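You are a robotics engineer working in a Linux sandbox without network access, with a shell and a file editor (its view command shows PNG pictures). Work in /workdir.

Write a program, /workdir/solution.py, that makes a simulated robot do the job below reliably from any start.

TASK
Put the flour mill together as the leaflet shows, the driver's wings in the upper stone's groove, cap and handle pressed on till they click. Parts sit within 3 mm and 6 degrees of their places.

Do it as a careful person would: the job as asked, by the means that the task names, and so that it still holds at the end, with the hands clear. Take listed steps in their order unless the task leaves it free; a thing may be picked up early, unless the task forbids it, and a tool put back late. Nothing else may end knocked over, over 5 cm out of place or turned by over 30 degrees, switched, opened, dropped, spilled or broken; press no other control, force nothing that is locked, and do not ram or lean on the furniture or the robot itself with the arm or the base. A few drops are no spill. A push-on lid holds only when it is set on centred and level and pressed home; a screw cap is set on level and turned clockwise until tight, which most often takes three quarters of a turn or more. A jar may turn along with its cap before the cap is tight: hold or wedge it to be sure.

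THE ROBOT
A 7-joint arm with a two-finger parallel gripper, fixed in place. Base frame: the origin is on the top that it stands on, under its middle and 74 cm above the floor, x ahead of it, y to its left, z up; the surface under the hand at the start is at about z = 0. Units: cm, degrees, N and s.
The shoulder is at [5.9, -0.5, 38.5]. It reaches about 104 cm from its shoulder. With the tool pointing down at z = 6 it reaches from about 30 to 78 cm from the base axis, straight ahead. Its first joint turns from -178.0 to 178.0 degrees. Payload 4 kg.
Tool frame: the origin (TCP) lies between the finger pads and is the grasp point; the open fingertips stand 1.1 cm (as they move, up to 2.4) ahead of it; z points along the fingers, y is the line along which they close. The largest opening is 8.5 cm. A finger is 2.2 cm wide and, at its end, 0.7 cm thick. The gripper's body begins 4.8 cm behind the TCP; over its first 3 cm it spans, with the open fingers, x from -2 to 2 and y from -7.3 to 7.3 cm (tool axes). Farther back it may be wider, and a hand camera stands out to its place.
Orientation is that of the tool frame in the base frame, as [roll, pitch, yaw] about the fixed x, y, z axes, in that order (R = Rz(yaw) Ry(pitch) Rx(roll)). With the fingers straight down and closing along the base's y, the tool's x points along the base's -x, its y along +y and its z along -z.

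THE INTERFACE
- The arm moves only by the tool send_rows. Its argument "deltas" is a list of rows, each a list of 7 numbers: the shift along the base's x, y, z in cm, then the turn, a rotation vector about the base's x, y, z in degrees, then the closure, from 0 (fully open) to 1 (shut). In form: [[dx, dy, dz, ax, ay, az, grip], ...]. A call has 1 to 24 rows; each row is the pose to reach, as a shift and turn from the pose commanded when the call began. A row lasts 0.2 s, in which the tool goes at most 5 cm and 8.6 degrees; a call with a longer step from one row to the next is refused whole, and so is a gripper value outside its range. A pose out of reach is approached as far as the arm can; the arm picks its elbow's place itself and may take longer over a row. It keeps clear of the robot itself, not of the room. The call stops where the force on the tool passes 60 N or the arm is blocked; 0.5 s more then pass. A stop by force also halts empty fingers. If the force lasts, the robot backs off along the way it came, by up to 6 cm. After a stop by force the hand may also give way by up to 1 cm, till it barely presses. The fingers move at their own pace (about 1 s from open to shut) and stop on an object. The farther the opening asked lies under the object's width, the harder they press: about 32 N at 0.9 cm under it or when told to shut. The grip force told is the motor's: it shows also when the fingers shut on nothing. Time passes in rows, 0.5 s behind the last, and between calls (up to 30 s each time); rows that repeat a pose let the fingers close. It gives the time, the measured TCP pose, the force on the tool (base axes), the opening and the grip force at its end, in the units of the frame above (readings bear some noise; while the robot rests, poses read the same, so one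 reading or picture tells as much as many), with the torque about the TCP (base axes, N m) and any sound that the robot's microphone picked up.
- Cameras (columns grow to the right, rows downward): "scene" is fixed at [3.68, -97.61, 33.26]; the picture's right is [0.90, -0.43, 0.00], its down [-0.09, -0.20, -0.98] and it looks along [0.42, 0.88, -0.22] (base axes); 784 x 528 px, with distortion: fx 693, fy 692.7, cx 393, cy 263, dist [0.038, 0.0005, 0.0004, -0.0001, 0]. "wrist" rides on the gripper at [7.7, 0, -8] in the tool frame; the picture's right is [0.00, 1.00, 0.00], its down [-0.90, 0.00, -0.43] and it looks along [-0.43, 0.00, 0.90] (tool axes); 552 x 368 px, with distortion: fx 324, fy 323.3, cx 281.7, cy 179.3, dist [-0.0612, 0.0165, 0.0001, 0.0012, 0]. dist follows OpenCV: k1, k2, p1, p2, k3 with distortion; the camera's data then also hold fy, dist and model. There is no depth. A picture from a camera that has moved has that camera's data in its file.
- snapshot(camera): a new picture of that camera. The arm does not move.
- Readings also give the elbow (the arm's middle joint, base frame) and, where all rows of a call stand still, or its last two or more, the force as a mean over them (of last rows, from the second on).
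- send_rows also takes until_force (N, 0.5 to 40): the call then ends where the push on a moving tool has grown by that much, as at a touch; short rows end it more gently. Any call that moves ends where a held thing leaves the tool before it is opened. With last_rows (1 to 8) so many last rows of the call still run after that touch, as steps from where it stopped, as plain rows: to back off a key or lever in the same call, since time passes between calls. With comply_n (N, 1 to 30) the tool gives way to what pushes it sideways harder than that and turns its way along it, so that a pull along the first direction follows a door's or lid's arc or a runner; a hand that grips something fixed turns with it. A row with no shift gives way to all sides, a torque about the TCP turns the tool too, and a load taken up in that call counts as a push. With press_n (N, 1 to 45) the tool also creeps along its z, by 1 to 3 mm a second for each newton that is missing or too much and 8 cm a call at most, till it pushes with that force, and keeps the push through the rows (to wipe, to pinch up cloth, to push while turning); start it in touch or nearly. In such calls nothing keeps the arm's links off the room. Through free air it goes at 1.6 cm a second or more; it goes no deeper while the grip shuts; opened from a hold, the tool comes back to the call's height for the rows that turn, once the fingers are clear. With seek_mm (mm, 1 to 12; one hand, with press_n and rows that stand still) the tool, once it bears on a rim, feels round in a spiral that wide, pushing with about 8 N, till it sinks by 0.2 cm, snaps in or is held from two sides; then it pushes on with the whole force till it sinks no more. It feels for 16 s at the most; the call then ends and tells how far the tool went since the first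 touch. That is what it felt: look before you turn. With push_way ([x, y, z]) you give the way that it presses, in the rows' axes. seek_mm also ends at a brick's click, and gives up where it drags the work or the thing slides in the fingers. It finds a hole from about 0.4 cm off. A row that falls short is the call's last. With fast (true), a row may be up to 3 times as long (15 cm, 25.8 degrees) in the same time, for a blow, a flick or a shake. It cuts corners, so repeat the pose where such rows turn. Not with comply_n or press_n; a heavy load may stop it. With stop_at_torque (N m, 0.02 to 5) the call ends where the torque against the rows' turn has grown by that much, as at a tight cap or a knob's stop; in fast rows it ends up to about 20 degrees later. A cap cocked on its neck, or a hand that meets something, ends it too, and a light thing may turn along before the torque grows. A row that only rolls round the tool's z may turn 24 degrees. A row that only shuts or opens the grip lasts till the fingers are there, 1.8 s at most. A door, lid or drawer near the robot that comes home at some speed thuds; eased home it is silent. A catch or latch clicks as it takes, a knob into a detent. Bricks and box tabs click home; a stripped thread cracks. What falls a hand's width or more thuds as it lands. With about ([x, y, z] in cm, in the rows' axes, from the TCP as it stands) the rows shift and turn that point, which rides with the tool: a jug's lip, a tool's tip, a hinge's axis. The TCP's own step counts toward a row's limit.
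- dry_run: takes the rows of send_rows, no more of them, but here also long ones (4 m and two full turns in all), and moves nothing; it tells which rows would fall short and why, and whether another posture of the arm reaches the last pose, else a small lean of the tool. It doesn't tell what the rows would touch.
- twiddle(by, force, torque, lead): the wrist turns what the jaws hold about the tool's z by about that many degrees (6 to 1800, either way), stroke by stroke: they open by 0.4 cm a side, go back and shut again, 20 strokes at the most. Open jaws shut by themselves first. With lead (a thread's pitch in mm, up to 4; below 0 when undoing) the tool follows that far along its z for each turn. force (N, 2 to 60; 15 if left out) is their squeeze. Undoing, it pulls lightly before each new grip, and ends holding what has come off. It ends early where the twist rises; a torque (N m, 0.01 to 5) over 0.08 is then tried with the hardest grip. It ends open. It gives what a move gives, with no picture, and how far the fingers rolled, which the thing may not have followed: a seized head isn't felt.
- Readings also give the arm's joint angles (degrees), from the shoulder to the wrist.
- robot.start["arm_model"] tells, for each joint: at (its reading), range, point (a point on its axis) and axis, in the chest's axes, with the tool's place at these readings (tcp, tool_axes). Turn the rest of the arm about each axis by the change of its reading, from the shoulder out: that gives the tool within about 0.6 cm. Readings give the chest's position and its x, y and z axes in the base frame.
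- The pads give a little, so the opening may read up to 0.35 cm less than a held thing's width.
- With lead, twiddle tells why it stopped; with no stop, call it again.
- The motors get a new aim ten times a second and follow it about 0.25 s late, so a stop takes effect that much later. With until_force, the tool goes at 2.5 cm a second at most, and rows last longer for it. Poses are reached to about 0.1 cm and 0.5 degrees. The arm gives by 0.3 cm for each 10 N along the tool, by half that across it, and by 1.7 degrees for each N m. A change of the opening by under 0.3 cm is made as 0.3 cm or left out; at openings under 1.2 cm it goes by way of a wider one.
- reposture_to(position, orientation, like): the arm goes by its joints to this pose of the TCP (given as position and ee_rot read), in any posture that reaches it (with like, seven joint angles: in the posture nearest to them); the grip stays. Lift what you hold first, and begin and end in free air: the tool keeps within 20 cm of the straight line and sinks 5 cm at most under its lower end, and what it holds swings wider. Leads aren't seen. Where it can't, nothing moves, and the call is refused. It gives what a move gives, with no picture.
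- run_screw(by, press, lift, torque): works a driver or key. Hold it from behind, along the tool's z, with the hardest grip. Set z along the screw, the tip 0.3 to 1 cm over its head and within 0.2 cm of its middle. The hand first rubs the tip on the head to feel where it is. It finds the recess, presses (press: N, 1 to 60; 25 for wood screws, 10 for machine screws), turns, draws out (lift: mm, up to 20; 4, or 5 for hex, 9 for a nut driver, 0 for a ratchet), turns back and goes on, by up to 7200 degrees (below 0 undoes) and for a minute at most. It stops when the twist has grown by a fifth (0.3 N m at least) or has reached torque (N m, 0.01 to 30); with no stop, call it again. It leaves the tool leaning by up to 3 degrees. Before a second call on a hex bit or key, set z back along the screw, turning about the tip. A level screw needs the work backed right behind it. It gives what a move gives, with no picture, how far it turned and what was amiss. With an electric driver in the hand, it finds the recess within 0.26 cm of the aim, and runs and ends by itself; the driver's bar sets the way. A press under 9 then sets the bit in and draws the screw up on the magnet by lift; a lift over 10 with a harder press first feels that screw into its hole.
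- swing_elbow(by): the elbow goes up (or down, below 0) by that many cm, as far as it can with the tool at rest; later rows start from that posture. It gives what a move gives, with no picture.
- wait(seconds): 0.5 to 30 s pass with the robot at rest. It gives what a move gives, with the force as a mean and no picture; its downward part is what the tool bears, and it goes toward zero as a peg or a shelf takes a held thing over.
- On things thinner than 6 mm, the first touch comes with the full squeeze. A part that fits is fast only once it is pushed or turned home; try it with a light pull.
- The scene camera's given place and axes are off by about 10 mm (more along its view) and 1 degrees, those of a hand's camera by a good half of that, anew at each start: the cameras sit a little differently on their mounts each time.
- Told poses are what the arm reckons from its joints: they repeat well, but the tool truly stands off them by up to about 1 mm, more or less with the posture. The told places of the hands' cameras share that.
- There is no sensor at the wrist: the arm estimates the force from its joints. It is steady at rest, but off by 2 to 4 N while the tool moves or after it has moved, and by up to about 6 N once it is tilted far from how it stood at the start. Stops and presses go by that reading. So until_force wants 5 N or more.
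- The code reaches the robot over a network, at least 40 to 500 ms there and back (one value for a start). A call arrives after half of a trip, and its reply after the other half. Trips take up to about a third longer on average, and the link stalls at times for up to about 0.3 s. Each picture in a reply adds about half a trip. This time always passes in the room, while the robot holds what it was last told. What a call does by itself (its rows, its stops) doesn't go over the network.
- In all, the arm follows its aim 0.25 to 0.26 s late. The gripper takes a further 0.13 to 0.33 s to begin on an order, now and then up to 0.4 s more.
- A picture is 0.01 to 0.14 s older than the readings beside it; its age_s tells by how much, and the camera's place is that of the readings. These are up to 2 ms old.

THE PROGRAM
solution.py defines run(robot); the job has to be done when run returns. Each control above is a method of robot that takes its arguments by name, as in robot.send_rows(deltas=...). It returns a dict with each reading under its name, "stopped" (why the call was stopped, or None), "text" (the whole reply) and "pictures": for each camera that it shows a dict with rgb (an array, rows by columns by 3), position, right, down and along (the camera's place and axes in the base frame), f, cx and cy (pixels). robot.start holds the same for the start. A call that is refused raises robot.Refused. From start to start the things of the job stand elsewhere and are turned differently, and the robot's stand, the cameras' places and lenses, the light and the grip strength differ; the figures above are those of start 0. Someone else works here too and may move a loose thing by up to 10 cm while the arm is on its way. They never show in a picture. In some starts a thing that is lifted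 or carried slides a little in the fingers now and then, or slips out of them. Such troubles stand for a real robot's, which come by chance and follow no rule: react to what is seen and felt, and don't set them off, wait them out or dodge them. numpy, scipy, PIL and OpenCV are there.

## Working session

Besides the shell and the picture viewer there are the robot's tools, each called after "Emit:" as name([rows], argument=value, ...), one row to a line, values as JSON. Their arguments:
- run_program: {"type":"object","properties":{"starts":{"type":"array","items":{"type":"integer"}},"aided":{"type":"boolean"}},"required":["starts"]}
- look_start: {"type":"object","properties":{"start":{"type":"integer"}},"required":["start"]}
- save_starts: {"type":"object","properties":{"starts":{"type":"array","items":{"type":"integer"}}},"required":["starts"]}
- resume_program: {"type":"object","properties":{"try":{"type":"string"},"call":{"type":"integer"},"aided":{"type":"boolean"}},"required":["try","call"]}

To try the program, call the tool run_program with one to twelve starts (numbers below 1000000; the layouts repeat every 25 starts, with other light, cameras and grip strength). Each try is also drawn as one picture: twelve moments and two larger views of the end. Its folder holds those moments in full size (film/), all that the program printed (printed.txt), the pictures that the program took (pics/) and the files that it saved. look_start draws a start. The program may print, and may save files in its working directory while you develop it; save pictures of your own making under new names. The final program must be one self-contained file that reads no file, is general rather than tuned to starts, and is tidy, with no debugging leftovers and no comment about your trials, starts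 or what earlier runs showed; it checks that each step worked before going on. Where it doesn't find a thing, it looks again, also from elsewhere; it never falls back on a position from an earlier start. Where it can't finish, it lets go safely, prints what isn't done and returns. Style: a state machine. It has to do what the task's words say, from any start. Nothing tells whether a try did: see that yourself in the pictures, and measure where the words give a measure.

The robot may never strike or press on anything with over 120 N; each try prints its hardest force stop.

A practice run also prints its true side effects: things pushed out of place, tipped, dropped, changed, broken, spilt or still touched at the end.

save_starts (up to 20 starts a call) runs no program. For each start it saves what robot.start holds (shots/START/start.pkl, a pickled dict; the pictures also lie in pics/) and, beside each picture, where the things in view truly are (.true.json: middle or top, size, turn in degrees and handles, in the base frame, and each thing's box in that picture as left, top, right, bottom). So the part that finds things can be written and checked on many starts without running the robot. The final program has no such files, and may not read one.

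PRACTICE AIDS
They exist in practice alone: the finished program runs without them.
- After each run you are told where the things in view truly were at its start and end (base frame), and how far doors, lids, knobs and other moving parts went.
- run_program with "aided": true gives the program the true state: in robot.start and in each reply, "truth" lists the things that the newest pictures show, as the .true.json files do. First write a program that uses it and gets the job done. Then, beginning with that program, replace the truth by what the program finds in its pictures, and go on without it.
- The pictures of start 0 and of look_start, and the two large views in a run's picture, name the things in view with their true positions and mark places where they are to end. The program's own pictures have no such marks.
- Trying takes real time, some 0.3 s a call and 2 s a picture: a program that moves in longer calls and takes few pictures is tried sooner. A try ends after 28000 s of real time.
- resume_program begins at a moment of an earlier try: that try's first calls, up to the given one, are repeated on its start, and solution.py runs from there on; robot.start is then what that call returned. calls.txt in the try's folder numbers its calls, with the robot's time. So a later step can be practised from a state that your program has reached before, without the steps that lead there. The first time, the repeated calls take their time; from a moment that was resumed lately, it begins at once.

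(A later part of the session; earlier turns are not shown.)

```bash
cd /workdir && cat src/d_view.py src/e_fit.py src/f_kin.py
```

```text
# ----------------------------------------------------------------------------
# Pictures, and fitting shapes to their edges
# ----------------------------------------------------------------------------

# Each material's ranges of lightness, warmth and tint (against the table's) and of roughness.
ANY = (-9, 9)
LOOKS = {
    WOOD: ((-1.6, -0.12), (0.09, 0.5), (-0.15, 0.2), ANY),
    OAK: (ANY, (0.06, 0.4), (-0.15, 0.2), ANY),
    PINE: ((-0.5, 9), (-0.3, -0.08), (-0.1, 0.07), (-9, -3.6)),
    TIMBER: (ANY, (-0.27, 9), ANY, ANY),
    STEEL: ((-0.6, 9), (-9, -0.3), ANY, ANY),
    IRON: ((-9, -0.42), (-9, -0.15), ANY, ANY),
    SHADE: ((-9, -0.45), ANY, ANY, ANY),
    COPPER: (ANY, (0.38, 9), (0.0, 9), ANY),
    BRASS: (ANY, (0.0, 9), (-9, -0.17), ANY),
    GRANITE: (ANY, (-9, -0.36), ANY, (-3.4, 9)),
    SANDSTONE: (ANY, (-0.37, -0.1), ANY, (-3.5, 9)),
    PAPER: ((-0.5, 9), (-9, -0.3), ANY, ANY),
}
SOFTNESS = (0.25, 0.1, 0.1, 0.5)
BEARINGS = 8


def colours(rgb):
    """Each pixel's lightness, warmth, tint and roughness."""
    red, green, blue = cv2.split(np.log(cv2.GaussianBlur(rgb, (0, 0), 1.0) + 8))
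    grey = np.log(rgb.mean(2) + 8)
    grain = np.abs(cv2.GaussianBlur(grey, (0, 0), 0.7) - cv2.GaussianBlur(grey, (0, 0), 1.6))
    rough = cv2.GaussianBlur(np.log(cv2.medianBlur(grain, 5) + 0.004), (0, 0), 1.5)
    return cv2.merge([(red + green + blue) / 3, red - blue, red + blue - 2 * green, rough])


def table_colour(views):
    seen = np.concatenate([colours(view.rgb)[::4, ::4].reshape(-1, 4) for view in views])
    return np.median(seen[seen[:, 1] > min(0.45, np.percentile(seen[:, 1], 85))], axis=0) * (1, 1, 1, 0)


class View:
    """One picture of the hand camera, with what is known to stand in its way."""

    def __init__(self, picture, tool, mount, table):
        self.rgb = np.asarray(picture["rgb"], np.float32)[:, :, :3]
        self.size = np.array(self.rgb.shape[1::-1])
        self.focal = np.array([picture["f"], picture.get("fy", picture["f"])], float)
        self.centre = np.array([picture["cx"], picture["cy"]], float)
        self.lens = np.asarray(picture.get("dist", np.zeros(5)), float)
        self.tool, self.table = tool, table
        self.screens = []
        self.mounted(mount)
        red, green, blue = cv2.split(self.rgb)
        self.tones = cv2.merge([(red + green + blue) / 3, (red - blue) * 0.9, (red + blue - 2 * green) * 0.9])

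    def mounted(self, mount):
        self.camera = self.tool @ mount
        self.from_base = inverse(self.camera)
        self.eye = self.camera[:3, 3]

    @cached_property
    def materials(self):
        """For each pixel and material, from 0 to 100: how like it the pixel looks."""
        features = cv2.split((colours(self.rgb) - self.table).astype(np.float32))
        out = np.zeros(self.rgb.shape[:2] + (PAPER + 1,), np.int8)
        for stuff, ranges in LOOKS.items():
            like = 100.0
            for value, (low, high), soft in zip(features, ranges, SOFTNESS):
                like = like * np.clip(np.minimum(value - low, high - value) / soft + 0.5, 0, 1)
            out[..., stuff] = cv2.GaussianBlur(like, (0, 0), 0.8)
        return out

    @cached_property
    def edges(self):
        """For each pixel and bearing, from 0 to 100: how plainly an edge runs by it, across that bearing."""
        tones = cv2.GaussianBlur(self.tones, (0, 0), 0.9)
        gain = np.sqrt(140 / (tones[..., 0] + 20))
        right, down = (cv2.Sobel(tones, cv2.CV_32F, *way, scale=1 / 8) for way in ((1, 0), (0, 1)))
        busy = cv2.GaussianBlur(np.sqrt((right ** 2 + down ** 2).sum(2)) * gain, (0, 0), 5)
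        out = np.zeros(self.rgb.shape[:2] + (BEARINGS,), np.int8)
        x, y = np.meshgrid(np.arange(-5, 6), np.arange(-5, 6))
        for k in range(BEARINGS):
            c, s = math.cos(k * math.pi / BEARINGS), math.sin(k * math.pi / BEARINGS)
            stroke = np.exp(-(x * c + y * s) ** 2 / 0.5 - (y * c - x * s) ** 2 / 12)
            over, along = (np.sqrt((cv2.filter2D(slope, -1, stroke / stroke.sum()) ** 2).sum(2))
                           for slope in (right * c + down * s, down * c - right * s))
            strength = np.maximum(over - along, 0) * gain
            out[..., k] = 100 * strength ** 2 / (strength ** 2 + (1.5 + 0.6 * busy) ** 2)
        return out

    def read(self, maps, pixels, layer):
        x, y = np.moveaxis(np.clip(pixels + 0.5, 0, self.size - 1).astype(int), -1, 0)
        return maps[y, x, layer] / 100

    def pixels(self, points):
        p = apply(self.from_base, points)
        depth = np.maximum(p[..., 2], 0.5)
        x, y = np.clip(p[..., 0] / depth, -1.5, 1.5), np.clip(p[..., 1] / depth, -1.5, 1.5)
        k1, k2, p1, p2, k3 = self.lens
        rr = x * x + y * y
        gain = 1 + rr * (k1 + rr * (k2 + rr * k3))
        bent = np.stack([x * gain + 2 * p1 * x * y + p2 * (rr + 2 * x * x),
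                         y * gain + p1 * (rr + 2 * y * y) + 2 * p2 * x * y], -1)
        return bent * self.focal + self.centre

    def framed(self, pixels, margin=3):
        return ((pixels > margin) & (pixels < self.size - 1 - margin)).all(-1)

    def open_to(self, points):
        """Which points are in the picture and not behind the fingers or other known things."""
        seen = self.framed(self.pixels(points))
        for shape, at in self.screens:
            local = inverse(at)
            seen[seen] = ~hidden(shape, apply(local, self.eye), apply(local, points[seen]))
        return seen


def hidden(shape, eye, points, slack=0.06):
    """Which points lie behind the shape, seen from the eye."""
    out = np.zeros(len(points), bool)
    rays = points - eye
    reach = np.linalg.norm(rays, axis=1)
    rays = rays / reach[:, None]
    near = np.linalg.norm(np.cross(rays, shape.middle - eye), axis=1) < shape.radius
    if not near.any():
        return out
    height = shape.normals @ eye - shape.offsets
    front = (height > 1e-6) & (shape.areas > 1e-9)
    quads = shape.corners[shape.faces[front]] - eye
    rays32 = rays[near].astype(np.float32)
    hit = rays32 @ -shape.normals[front].T.astype(np.float32) * (reach[near, None] - slack) > height[front]
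    for k in range(4):
        wall = unit(np.cross(quads[:, k], quads[:, (k + 1) % 4]))
        hit &= rays32 @ wall.T.astype(np.float32) <= -1e-6 * np.abs(wall).sum(1)
    out[near] = hit.any(1)
    return out


def sample(image, pixels):
    flat = np.ascontiguousarray(pixels, np.float32).reshape(len(pixels), -1, 2)
    taken = cv2.remap(image, flat, None, cv2.INTER_LINEAR, borderMode=cv2.BORDER_REPLICATE)
    return taken.reshape(pixels.shape[:-1] + image.shape[2:])


def outline(shape, at, view, spacing=3.0):
    """Points on the edges that the view should show: places, directions, faces, and which are on a contour."""
    eye = apply(inverse(at), view.eye)
    facing = (shape.normals @ eye > shape.offsets)[shape.sides]
    shown = np.flatnonzero((facing[:, 0] != facing[:, 1]) | (shape.sharp & facing.any(1)))
    ends = shape.corners[shape.edges[shown]]
    pixels = view.pixels(apply(at, ends))
    lengths = np.minimum(np.linalg.norm(pixels[:, 1] - pixels[:, 0], axis=1), 600) + 1e-9
    total = np.cumsum(lengths)
    along = np.arange(spacing / 2, total[-1], spacing)
    edge = np.searchsorted(total, along)
    share = 1 - (total[edge] - along) / lengths[edge]
    ways = ends[edge, 1] - ends[edge, 0]
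    points = ends[edge, 0] + ways * share[:, None]
    keep = view.open_to(apply(at, points))
    keep[keep] = ~hidden(shape, eye, points[keep])
    edge = shown[edge[keep]]
    face = shape.sides[edge, (shape.areas[shape.sides[edge]] * facing[edge]).argmax(1)]
    return apply(at, points[keep]), unit(ways[keep]) @ at[:3, :3].T, face, ~facing[edge].all(1)


def across(view, points, ways):
    """The pixels of edge points and the picture's directions across the edges there."""
    pixels = view.pixels(points)
    along = unit(view.pixels(points + 0.05 * ways) - pixels)
    return pixels, np.c_[along[:, 1], -along[:, 0]]


def contrast(view, pixels, normals, reach, blend):
    """How sharply the picture changes at steps of half a pixel across each edge point."""
    steps = np.arange(-reach - 1, reach + 1.01, 0.5)
    sideways = np.arange(-blend, blend + 0.01, 1.0)
    tangents = np.c_[-normals[:, 1], normals[:, 0]]
    grid = (pixels[:, None, None] + steps[:, None, None] * normals[:, None, None]
            + sideways[:, None] * tangents[:, None, None])
    tones = sample(view.tones, grid).mean(2)
    slope = (tones[:, 4:] - tones[:, :-4] + tones[:, 3:-1] - tones[:, 1:-3]) / 3
    level = (tones[:, 4:, 0] + tones[:, :-4, 0]) / 2
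    return steps[2:-2], np.linalg.norm(slope, axis=2) * np.sqrt(140 / (level + 20))


def pulls(view, pixels, normals, spread, blend):
    """For each edge point, the way to the picture's likeliest edge near it, and the trust in that."""
    steps, strength = contrast(view, pixels, normals, math.ceil(2.5 * spread) + 1, blend)
    left, here, right = strength[:, :-2], strength[:, 1:-1], strength[:, 2:]
    peak = (here >= left) & (here > right)
    places = steps[1:-1] + 0.25 * (left - right) / np.minimum(left + right - 2 * here, -1e-6) * peak
    odds = peak * here ** 3 / (here ** 2.5 + 5.0 ** 2.5) * np.exp(-0.5 * (places / spread) ** 2)
    total = odds.sum(1) + 1e-9
    mean = (odds * places).sum(1) / total
    scatter = (odds * (places - mean[:, None]) ** 2).sum(1) / total
    return mean, total / (total + 1.0) / (1 + 4 * scatter / spread ** 2)


def slopes(view, points, normals, about):
    """How each edge point moves across its edge for a step of its body (cm and degrees)."""
    local = apply(view.from_base, points)
    scaled = normals * view.focal
    push = np.c_[scaled, -(scaled * local[:, :2]).sum(1) / local[:, 2]] / local[:, 2:] @ view.camera[:3, :3].T
    return np.c_[push, np.radians(np.cross(points - about, push))]


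def leeway(shifts, turns, axes=np.eye(3)):
    """The weight of a belief that a pose is right to within these spreads along and about the axes."""
    frame = np.kron(np.eye(2), axes[:3, :3])
    return frame @ np.diag(np.r_[shifts * np.ones(3), turns * np.ones(3)] ** -2.0) @ frame.T


def evidence(shape, at, view, spread):
    """The edge points of a shape in a view: places, normals, pulls and weights."""
    points, ways, _, _ = outline(shape, at, view)
    if len(points) < 4:
        return None
    pixels, normals = across(view, points, ways)
    pull, trust = pulls(view, pixels, normals, spread, 5 if shape.stuff[0] in (GRANITE, SANDSTONE) else 2)
    return points, normals, pull, trust / (1 + (pull / spread) ** 2) / (spread * (1 + len(points) / 25))


def fit(shape, at, views, belief, spreads=(4, 3, 3, 2, 2, 1.5, 1.5, 1, 1), about=None, expected=None):
    """Draws a pose onto the edges in the views. Gives it, and the weight that the views gave it."""
    about = shape.middle if about is None else about
    expected = at if expected is None else expected
    for spread in spreads:
        centre = apply(at, about)
        seen, push = np.zeros((6, 6)), belief @ change(at @ pose(about), expected @ pose(about))
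        for view in views:
            found = evidence(shape, at, view, spread)
            if found:
                points, normals, pull, weight = found
                rows = slopes(view, points, normals, centre)
                seen += rows.T @ (rows * weight[:, None])
                push += rows.T @ (weight * pull * 1.3)
        at = nudged(at, np.linalg.solve(belief + seen, push), centre)
    return at, seen


def calibrate(things, views, mount, spreads):
    """Fits the camera's place on the hand together with upright things that it saw from several sides."""
    poses, first = [at for _, at in things], mount
    on_hand, standing = leeway(1.5, 1.5), leeway((5, 5, 0.1), (0.1, 0.1, 10))
    for spread in spreads:
        weights = block_diag(on_hand, *[standing] * len(poses))
        push = weights @ np.concatenate([change(mount, first)]
                                        + [change(now, at) for now, (_, at) in zip(poses, things)])
        for view in views:
            view.mounted(mount)
            for k, (shape, _) in enumerate(things):
                found = evidence(shape, poses[k], view, spread)
                if found:
                    points, normals, pull, weight = found
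                    rows = np.zeros((len(points), len(push)))
                    rows[:, :6] = -slopes(view, points, normals, view.eye) @ np.kron(np.eye(2), view.tool[:3, :3])
                    rows[:, 6 * k + 6:6 * k + 12] = slopes(view, points, normals, poses[k][:3, 3])
                    weights += rows.T @ (rows * weight[:, None])
                    push += rows.T @ (weight * pull * 1.3)
        steps = np.linalg.solve(weights, push).reshape(-1, 6)
        mount = nudged(mount, steps[0])
        poses = [nudged(at, step) for at, step in zip(poses, steps[1:])]
    return mount, poses


# ----------------------------------------------------------------------------
# The arm's reach and the hand's bulk
# ----------------------------------------------------------------------------

SHOULDER_AT = np.array([6.0, 0.0, 38.48])
UPPER_ARM, FOREARM, WRIST_TO_TCP = 42.08, 31.44, 30.95
FARTHEST, NEAREST = 73.0, 25.2
FULL_OPENING = 8.52
DOWN = np.diag([1.0, -1.0, -1.0, 1.0])


def joints_for(tool):
    """The joint angles with the elbow up, or None out of reach."""
    wrist = tool[:3, 3] - WRIST_TO_TCP * tool[:3, 2] - SHOULDER_AT
    span = math.sqrt(wrist @ wrist)
    if not NEAREST - 0.3 < span < FARTHEST + 0.2:
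        return None
    elbow = math.acos((span ** 2 - UPPER_ARM ** 2 - FOREARM ** 2) / (2 * UPPER_ARM * FOREARM))
    lean = (math.atan2(math.hypot(wrist[0], wrist[1]), wrist[2])
            - math.atan2(FOREARM * math.sin(elbow), UPPER_ARM + FOREARM * math.cos(elbow)))
    base = heading(wrist)
    m = (turn(y=-math.degrees(lean + elbow)) @ turn(z=-base) @ tool)[:3, :3] * (-1, -1, 1)
    return np.array([base, math.degrees(lean), 0.0, math.degrees(elbow), -heading(m[:, 2]),
                     angle(m[:, 2], Z), -heading((-m[2, 0], m[2, 1]))])


def passable(tool):
    q = joints_for(tool)
    return q is not None and abs(q[4]) < 125 and 5 < q[5] < 118


def strain(tool):
    """How near the pose is to the arm's limits: 0 at ease, infinite beyond them."""
    q = joints_for(tool)
    if q is None or abs(q[4]) > 115 or not 10 < q[5] < 114 or abs(q[6]) > 168:
        return math.inf
    over = ((28 - q[3]) / 15, (q[3] - 135) / 10, (abs(q[4]) - 70) / 40, (22 - q[5]) / 12, (q[5] - 102) / 12,
            (abs(q[6]) - 125) / 35)
    return sum(max(v, 0) ** 2 for v in over)


def stance(tool):
    """A pose as its bearing, radius and height, the tool's tilt about the radial and side axes, and its spin."""
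    arm = tool[:3, 3] - SHOULDER_AT
    local = turn(z=-heading(arm)) @ tool
    tilt = swing(-Z, local[:3, 2])
    return np.r_[heading(arm), math.hypot(*arm[:2]), tool[2, 3], rotvec(tilt)[:2],
                 heading((inverse(tilt) @ local)[:3, 0])]


def from_stance(s):
    return shift(*SHOULDER_AT[:2]) @ turn(z=s[0]) @ shift(s[1], 0, s[2]) @ turn(s[3], s[4]) @ turn(z=s[5]) @ DOWN


def within_reach(tool):
    """The pose, leant about the TCP just as far as the wrist needs to get there."""
    arm = tool[:3, 3] - SHOULDER_AT
    span = np.linalg.norm(arm - WRIST_TO_TCP * tool[:3, 2])
    allowed = min(max(span, NEAREST), FARTHEST)
    if allowed == span:
        return tool
    far = np.linalg.norm(arm)
    wanted = math.acos(np.clip((far ** 2 + WRIST_TO_TCP ** 2 - allowed ** 2) / (2 * far * WRIST_TO_TCP), -1, 1))
    by = unit(np.cross(tool[:3, 2], arm)) * (angle(tool[:3, 2], arm) - math.degrees(wanted))
    return nudged(tool, np.r_[0, 0, 0, by])


def fingertip(opening):
    """How far the fingertips stand ahead of the TCP."""
    return math.sqrt(5.715 ** 2 - (0.5 * opening - 0.6) ** 2) - 3.29


@lru_cache(256)
def finger_boxes(opening):
    """The moving part of the hand, as (low, high) corners in the tool's frame."""
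    inner, tip = opening / 2, fingertip(opening)
    one = np.array([[(-1.1, inner, tip - 1.3), (1.1, inner + 0.75, tip)],
                    [(-1.1, inner, tip - 3.75), (1.1, inner + 1.3, tip - 1.3)],
                    [(-1.9, inner, tip - 5.5), (1.9, inner + 3.1, tip - 3.75)],
                    [(-2.0, inner * 0.6, -4.81), (2.0, min(inner + 4.5, 7.4), max(tip - 5.5, -4.8))]])
    other = one.copy()
    other[:, :, 1] = -one[:, ::-1, 1]
    return np.r_[one, other]


BODY_BOXES = np.array([[(-2.0, -7.4, -9.5), (2.0, 7.4, -4.8)],
                       [(-3.8, -4.3, -26.0), (3.8, 4.3, -7.0)],
                       [(3.5, -1.7, -12.0), (10.2, 1.7, -6.0)],
                       [(-5.9, -2.2, -11.5), (-3.0, 2.2, -6.0)],
                       [(3.0, -5.0, -17.0), (8.6, 5.0, -10.8)],
                       [(-5.5, -6.0, -36.5), (5.5, 6.0, -22.0)]])
BOX_CORNERS = np.array([(i, j, k) for i in (0, 1) for j in (0, 1) for k in (0, 1)])


def corners_of(boxes):
    return np.where(BOX_CORNERS, boxes[:, None, 1], boxes[:, None, 0]).reshape(-1, 3)


def cloud_gap(frame, boxes, cloud, most=3.0):
    """How near boxes that ride with a frame come to a cloud of points; below zero where they take one in."""
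    local = (cloud - frame[:3, 3]) @ frame[:3, :3]
    for axis in (2, 0, 1):
        along = local[:, axis]
        local = local[(along > boxes[:, 0, axis].min() - most) & (along < boxes[:, 1, axis].max() + most)]
    x, y, z = (np.maximum(boxes[:, 0, axis, None] - along, along - boxes[:, 1, axis, None])
               for axis, along in enumerate(local.T))
    inside = np.maximum(np.maximum(x, y), z).min(initial=most)
    if inside <= 0:
        return inside
    return math.sqrt((np.maximum(x, 0) ** 2 + np.maximum(y, 0) ** 2 + np.maximum(z, 0) ** 2).min(initial=most ** 2))


def hand_shape(opening):
    boxes = finger_boxes(opening)
    parts = [box(*b.T, IRON) for b in boxes[[0, 1, 2, 4, 5, 6]] + np.array([[-0.06], [0.06]])]
    return sum(parts[1:], parts[0])
```

```bash
cd /workdir && cat src/g_find.py src/h_world.py src/i_plan.py
```

```text
# ----------------------------------------------------------------------------
# Finding things in pictures
# ----------------------------------------------------------------------------

PLAN = np.stack(np.meshgrid(np.arange(-40.0, 121), np.arange(-100.0, 101), indexing="ij"), -1)
STILL = np.zeros((1, 3))


def lattice(reach, step, axes=(X, Y)):
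    """Shifts within a disc."""
    ticks = np.arange(-(reach // step), reach // step + 1) * step
    return np.array([a * axes[0] + b * axes[1] for a in ticks for b in ticks if math.hypot(a, b) <= reach + 1e-6])


def likeness(shape, at, views, moves=STILL, slack=0.0):
    """From 0 to 1, for each shift of the pose: how well the views bear out the shape's edges and colours."""
    total, count = np.zeros(len(moves)), 0.3
    for view in views:
        scale = view.focal[0] / np.linalg.norm(view.eye - apply(at, shape.middle))
        points, ways, faces, contour = outline(shape, at, view, max(3.0, scale * shape.radius / 11))
        if len(points) < 6:
            continue
        pixels, normals = across(view, points, ways)
        inward = view.pixels(points + 0.05 * unit(apply(at, shape.centres[faces]) - points)) - pixels
        inward = normals * np.sign((inward * normals).sum(1))[:, None]
        drift = view.pixels(points[:, None] + np.eye(3) * 0.5) - view.pixels(points[:, None] - np.eye(3) * 0.5)
        moved = pixels + np.tensordot(moves, drift, (1, 1))
        bearing = np.round(np.arctan2(normals[:, 1], normals[:, 0]) * BEARINGS / math.pi).astype(int) % BEARINGS
        blur = max(1.0, 0.6 * slack * scale)
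        edge = np.maximum.reduce([view.read(view.edges, moved + inward * k, bearing)
                                  for k in np.linspace(-blur, blur, 3 if blur < 2.5 else 5)])
        stuff = shape.stuff[faces]
        colour = (view.read(view.materials, moved + inward * (1.6 + blur), stuff)
                  - view.read(view.materials, moved - inward * (1.6 + blur), stuff) * contour)
        weights = np.bincount(stuff)[stuff] ** -0.5
        shown = view.open_to(apply(at, shape.specks)).mean()
        total += shown * np.where(stuff == MIRROR, edge * 0.8, (edge + colour) / 2) @ weights / weights.sum()
        count += shown
    return total / count


def plan_map(stuff, height, views):
    """For each square of the plan, how like a material it looks at a height."""
    points = np.c_[PLAN.reshape(-1, 2), np.full(PLAN[..., 0].size, height)]
    total, count = np.zeros(len(points)), np.full(len(points), 0.2)
    for view in views:
        seen = view.open_to(points)
        total[seen] += view.read(view.materials, view.pixels(points[seen]), stuff)
        count[seen] += 1
    return (total / count).reshape(PLAN.shape[:2])


def table_top(views):
    """For each square of the plan, how far inside the table's edge it lies, as far as the views show."""
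    wooden = cv2.morphologyEx((plan_map(TIMBER, 0, views) > 0.6).astype(np.uint8), cv2.MORPH_OPEN, np.ones((5, 5)))
    _, labels, sizes, _ = cv2.connectedComponentsWithStats(wooden)
    top = np.zeros_like(wooden)
    if len(sizes) > 1:
        largest = labels == 1 + sizes[1:, cv2.CC_STAT_AREA].argmax()
        cv2.fillConvexPoly(top, cv2.convexHull(cv2.findNonZero(largest.astype(np.uint8))), 1)
    return cv2.distanceTransform(top, cv2.DIST_L2, 3)


def likely_spots(shape, views, allowed, count):
    """The places on the plan with the most of the shape's material, in a patch of its size."""
    amount = plan_map(shape.stuff[0], BOARD / 2 + shape.middle[2], views) * allowed
    size = 0.45 * shape.radius
    patch = cv2.GaussianBlur(amount, (0, 0), size) - 0.7 * cv2.GaussianBlur(amount, (0, 0), 2.5 * size)
    patch[~allowed] = 0
    spots = []
    while len(spots) < count and patch.max() > 0.01:
        spots.append(PLAN.reshape(-1, 2)[patch.argmax()])
        patch[np.linalg.norm(PLAN - spots[-1], axis=2) < max(3.0, 0.7 * shape.radius)] = 0
    return spots


def clearest(views, shape, at, count):
    """The views that show the most of a shape, and largest."""
    points = apply(at, shape.specks)
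    worth = [view.open_to(points).mean() ** 2 / np.linalg.norm(view.eye - points.mean(0)) for view in views]
    return [views[k] for k in np.argsort(worth)[::-1][:count] if worth[k] > 0]


def search(part, rests, spots, views, floor, reach):
    """The best match for a part that lies in one of the rests near one of the spots: its likeness and pose."""
    shape = part.shape
    coarse = max(1.0, shape.radius / 7)
    moves = lattice(reach, 0.45 * coarse)
    guesses = []
    for spot in spots:
        site = shift(*spot, floor(np.array([spot]), 0.0)[0])
        near = clearest(views, shape, site @ rests[0], 4 if shape.radius < 15 else 7)
        for rest in rests:
            upright = abs(rest[2, 2]) > 0.99
            span = part.period if upright else 360
            for yaw in np.linspace(0, span, max(1, round(span / min(30, 70 * coarse / shape.radius))), False):
                at = site @ turn(z=yaw) @ rest
                scores = likeness(shape, at, near, moves, 0.3 * coarse)
                guesses.append((scores.max(), pose(moves[scores.argmax()]) @ at, near))
    fitted = [(settle(shape, at, near, 0.45 * coarse), near)
              for _, at, near in sorted(guesses, key=lambda guess: -guess[0])[:8] if near]
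    return max(((merit(shape, at, near, floor), at) for at, near in fitted), key=lambda guess: guess[0],
               default=(0.0, None))


def merit(shape, at, views, floor):
    """The likeness, less something for a pose that is unusual, or that floats or sinks into the floor."""
    points = apply(at, shape.cloud)
    sunk, floating = (floor(points, -0.4) - points[:, 2]).max(), (points[:, 2] - floor(points, 0.4)).min()
    amiss = min(max(sunk - 0.25, floating - 0.25, 0), 1) if shape.radius < 10 else 0
    return likeness(shape, at, views)[0] - 0.15 * amiss - 0.02 * (at[2, 2] < 0.7) - 0.02 * (at[2, 2] < -0.5)


def narrowing(doubt, view, point):
    """The spreads, in pixels, by which to draw in a pose that is in doubt by some cm."""
    widest = max(2.0, doubt * view.focal[0] / np.linalg.norm(view.eye - point))
    return np.geomspace(widest, 1.0, 5 + int(widest))


def settle(shape, at, views, doubt):
    """Fits a thing that lies loose, and may be tipped over a board's edge."""
    tips = 10 if shape.radius < 10 else 0.3
    belief = leeway((2, 2, 0.5), (tips, tips, 15))
    return fit(shape, at, views, belief, narrowing(doubt, views[0], at[:3, 3]))[0]


def polish(shape, at, views, floor):
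    """Tries the fit again from poses near by, and stands the thing level if that fits as well."""
    tip, lift = min(15.0, 35 / shape.radius), 0.4
    steps = np.vstack([np.zeros(6), np.diag([0, 0, lift, tip, tip, 0])[2:5], -np.diag([0, 0, lift, tip, tip, 0])[2:5]])
    tries = [settle(shape, nudged(at, step, apply(at, shape.middle)), views, 0.15) for step in steps]
    score, at = max(((merit(shape, at, views, floor), at) for at in tries), key=lambda guess: guess[0])
    if angle(at[:3, 2], Z) < tip:
        level = nudged(at, np.r_[0, 0, 0, rotvec(swing(at[:3, 2], Z))], apply(at, shape.middle))
        level = fit(shape, level, views, leeway((1, 1, 0.15), (0.02, 0.02, 10)), (2, 1.5, 1, 1))[0]
        under = floor(apply(level, shape.cloud), 0.0)
        if merit(shape, level, views, floor) > score - (0.04 if under.mean() > 0.6 * under.max() or not under.any() else 0):
            at = level
    return score, at


# ----------------------------------------------------------------------------
# What is known to be where, and how much room that leaves the hand
# ----------------------------------------------------------------------------

class World:
    def __init__(self):
        self.shapes = {name: part.shape for name, part in PARTS.items()}
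        self.shapes.update(stand=ROBOT_STAND, fittings=FITTINGS)
        self.at = {"stand": np.eye(4)}
        self.boards = []
        self.table = np.zeros(PLAN.shape[:2])
        self.unseen_below = 27.0

    def things(self, *without):
        return [(self.shapes[name], at) for name, at in self.at.items() if name not in without]

    def cloud(self, *without):
        return np.vstack([apply(at, shape.cloud) for shape, at in self.things(*without)])

    def floor(self, points, margin=0.0):
        """The height of the table or board under each point."""
        height = np.zeros(len(points))
        for board in self.boards:
            local = (points[:, :2] - board[:2, 3]) @ board[:2, :2]
            height[(np.abs(local) < np.array([14, 15]) + margin).all(1)] = BOARD
        return height

    def height_over_floor(self, points):
        return (points[:, 2] - np.maximum(self.floor(points, 0.4), self.unseen_below)).min()

    def free_plan(self, *without):
        """For each square of the plan, how far it is from the things and from the table's edge."""
        free = (self.table > 0).astype(np.uint8)
        for shape, at in self.things(*without):
            squares = np.round(apply(at, shape.corners)[:, 1::-1] - PLAN[0, 0, ::-1]).astype(np.int32)
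            cv2.fillConvexPoly(free, cv2.convexHull(squares), 0)
        return cv2.distanceTransform(free, cv2.DIST_L2, 3)

    def gap(self, frame, boxes, cloud):
        """How near boxes that ride with a frame come to the floor or to a cloud of points."""
        return min(cloud_gap(frame, boxes, cloud), self.height_over_floor(apply(frame, corners_of(boxes))))

    def room(self, tool, opening, cloud, held=None):
        """The least gap that the hand, and a thing held at a pose in the tool's frame, leave."""
        gaps = [self.gap(tool, finger_boxes(opening), cloud), self.gap(tool, BODY_BOXES, cloud) - 0.2]
        if held:
            shape, in_hand = held
            gaps.append(self.gap(tool @ in_hand, np.array([[shape.corners.min(0), shape.corners.max(0)]]), cloud))
        return min(gaps)


# ----------------------------------------------------------------------------
# Planning grips, viewpoints and routes
# ----------------------------------------------------------------------------

Grip = namedtuple("Grip", "cost tool width centre")
Hold = namedtuple("Hold", "cost at tool opening")
NO_HOLD = Hold(math.inf, None, None, None)
REGRIP = 7.0


@lru_cache(None)
def grips_of(part):
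    """The ways to hold a part. Each tool pose is in the part's frame."""
    grips = []
    for frame, width, cost in part.pinches:
        for tilt, side in product(range(-180, 180, 10), (0, 180)):
            for depth, shallow in ((1.2, 0.0), (0.9, 0.15), (0.6, 0.6), (0.35, 1.5)):
                tool = frame @ turn(y=tilt) @ turn(z=side) @ DOWN @ shift(z=depth - fingertip(width))
                hand = np.r_[finger_boxes(width + 0.6), BODY_BOXES]
                if cloud_gap(tool, hand, part.shape.cloud) > 0.02:
                    grips.append(Grip(cost + shallow, tool, width, frame[:3, 3]))
    return grips


def effort(tool):
    tilt = angle(tool[:3, 2], -Z)
    return math.inf if tilt > 72 else strain(tool) + (tilt / 40) ** 2


def way_up(tool):
    """Upward, in the plane of the pads."""
    return unit(Z - tool[:3, 1] * tool[2, 1])


def best_hold(world, part, grip, poses, cloud, rise):
    """The best way to use a grip on a part at one of several poses, coming and going from above."""
    best = NO_HOLD
    for cost, k in sorted((effort(at @ grip.tool), k) for k, at in enumerate(poses)):
        if cost >= best.cost:
            break
        at, tool = poses[k], poses[k] @ grip.tool
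        above = [pose(way_up(tool) * height) @ tool for height in np.arange(0, rise + 2, 2.0)]
        shut = world.room(tool, grip.width, cloud)
        if shut < 0.05 or abs(tool[2, 1]) > 0.7 or math.isinf(strain(above[-1])):
            continue
        around = np.vstack([cloud, apply(at, part.shape.cloud)])
        for slack in (2.0, 1.3, 0.8):
            opening, gap = min(grip.width + slack, FULL_OPENING), shut
            for stage in above:
                gap = min(gap, world.room(stage, opening, around)) if gap >= 0.05 else gap
            total = cost + (max(0.7 - gap, 0) / 0.35) ** 2
            if gap >= 0.05 and total < best.cost:
                best = Hold(total, at, tool, opening)
            if gap >= 0.7:
                break
    return best


class Site:
    """A place where a part lies or is to be put. Its holds are worked out as they are asked for."""

    def __init__(self, world, part, at, cloud, rise=5.0):
        self.world, self.part, self.at, self.rise = world, part, at, rise
        self.cloud = cloud[np.linalg.norm(cloud - at[:3, 3], axis=1) < 48]
        self.poses = [at @ same for same in part.turns]
        self.holds = {}
        self.least = np.array([min(effort(p @ grip.tool) for p in self.poses) for grip in grips_of(part)])

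    def hold(self, k):
        if k not in self.holds:
            self.holds[k] = best_hold(self.world, self.part, grips_of(self.part)[k], self.poses, self.cloud, self.rise)
        return self.holds[k]


def best_move(source, target, shunned=(), limit=math.inf):
    """The cheapest grip that serves at both sites: its cost, the grip and the two holds."""
    grips = grips_of(source.part)
    extra = np.array([grip.cost + sum(2.0 * (angle(grip.tool[:3, 2], old.tool[:3, 2]) < 15
                                             and angle(grip.tool[:3, 0], old.tool[:3, 0]) < 15) for old in shunned)
                      for grip in grips])
    least = source.least + target.least + extra
    best = (limit, None, None, None)
    for k in np.argsort(least):
        if least[k] >= best[0]:
            break
        if source.hold(k).cost + target.least[k] + extra[k] < best[0]:
            total = source.hold(k).cost + target.hold(k).cost + extra[k]
            if total < best[0]:
                best = (total, grips[k], source.hold(k), target.hold(k))
    return best


def parking_place(world, name, near):
    """A clear, flat place within easy reach."""
    squares = PLAN.reshape(-1, 2)
    size = PARTS[name].shape.radius + 1.5
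    level = world.floor(squares, size) == world.floor(squares, -size)
    free = world.free_plan(name).ravel()
    worth = (np.minimum(free, size + 8) - 0.4 * np.abs(np.linalg.norm(squares - SHOULDER_AT[:2], axis=1) - 48)
             - 0.05 * np.linalg.norm(squares - near[:2], axis=1) - 99 * (free < size) - 99 * ~level)
    spot = squares[worth.argmax()]
    return shift(*spot, world.floor(spot[None])[0])


def plan_move(world, name, seat, rise, shunned):
    """The next move of a part toward its seat, by way of a regrip if need be: grip, holds, and if it is the last."""
    part, cloud = PARTS[name], world.cloud(name)
    source, target = Site(world, part, world.at[name], cloud), Site(world, part, seat, cloud, rise)
    cost, *move = best_move(source, target, shunned)
    last = True
    if cost > REGRIP + 2:
        place = parking_place(world, name, source.at[:3, 3])
        steady = [rest for rest in part.rests[:3] if rest[2, 2] > -0.5 and (name != "spindle" or rest[2, 2] < 0.5)]
        stops = [Site(world, part, place @ turn(z=yaw) @ rest, cloud) for rest in steady
                 for yaw in range(0, 360 if rest[2, 2] < 0.5 else part.period or 1, 45)]
        onward = np.array([best_move(stop, target)[0] + REGRIP for stop in stops])
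        for k in np.flatnonzero(np.isinf(onward)):
            onward[k] = min([best_move(stops[k], stops[j])[0] + REGRIP + onward[j] for j in np.argsort(onward)[:2]])
        for k in np.argsort(onward):
            if onward[k] < cost:
                first, *option = best_move(source, stops[k], shunned, cost - onward[k])
                if option[0] is not None:
                    cost, move, last = first + onward[k], option, False
    return None if math.isinf(cost) else (*move, last)


def viewpoints(mount, target, distance, slant, others, spin):
    """Tool poses that aim the camera at a target, best first: at ease, at the slant, and unlike the other eyes."""
    options = []
    for lean, out, roll in product(range(-45, 46, 15), range(-60, 46, 15), range(-135, 136, 15)):
        if math.hypot(lean, out) <= 62:
            tool = turn(z=heading(target - SHOULDER_AT)) @ turn(lean, out) @ turn(z=roll) @ DOWN
            camera = tool @ mount
            tool[:3, 3] = target - camera[:3, 3] - camera[:3, 2] * distance
            alike = sum(max(0.0, 1 - angle(camera[:3, 2], target - eye) / 42) for eye in others)
            cost = (strain(tool) + ((angle(camera[:3, 2], -Z) - slant) / 15) ** 2 + 5 * alike
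                    + abs(roll - spin) / 250 + (math.hypot(lean, out) / 30) ** 2)
            if cost < 12:
                options.append((cost, tool))
    return sorted(options, key=lambda option: option[0])


def leg(a, b, bulge=0.0, pace=1.5):
    """Poses from one stance to another, starting and ending gently."""
    span = b - a
    length = math.hypot(math.radians(span[0]) * max(a[1], b[1]), abs(span[1]) + 2 * abs(bulge), span[2])
    turning = np.linalg.norm(span[3:5]) + abs(span[5]) + abs(span[0])
    count = math.ceil(1.6 * max(length / pace, turning / min(7.0, 4 * pace)))
    shares = (1 - np.cos(np.arange(1, count + 1) * math.pi / max(count, 1))) / 2
    return [within_reach(from_stance(a + span * s + np.array([0, bulge * math.sin(math.pi * s), 0, 0, 0, 0])))
            for s in shares]


def route(world, a, b, opening, cloud, held):
    """The lowest clear way between two stances: up, over and down, as (from, to, bulge) legs. None if there is none."""
    def clear(poses, need):
        return all(passable(tool) and world.room(tool, opening, cloud, held) >= need(tool)
                   for tool in poses[::4] + poses[2::4] + poses[1::2])

    first, last = within_reach(from_stance(a)), within_reach(from_stance(b))
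    gaps = [min(world.room(tool, opening, cloud, held) - 0.15, 0.8) for tool in (first, last)]

    def in_passing(tool):
        return min(2.0, *(gap + 0.25 * np.linalg.norm(tool[:3, 3] - end[:3, 3]) for gap, end in zip(gaps, (first, last))))

    if clear(leg(a, b), in_passing):
        return [(a, b, 0.0)]
    for height in np.arange(min(a[2], b[2]) + 3, 58, 3.0):
        up, over = a.copy(), b.copy()
        up[2], over[2] = max(a[2], height), max(b[2], height)
        for bulge in (0.0, 7.0, -7.0):
            if (clear(leg(up, over, bulge), in_passing) and clear(leg(a, up), lambda tool: gaps[0])
                    and clear(leg(over, b), lambda tool: gaps[1])):
                return [(a, up, 0.0), (up, over, bulge), (over, b, 0.0)]
    return None
```

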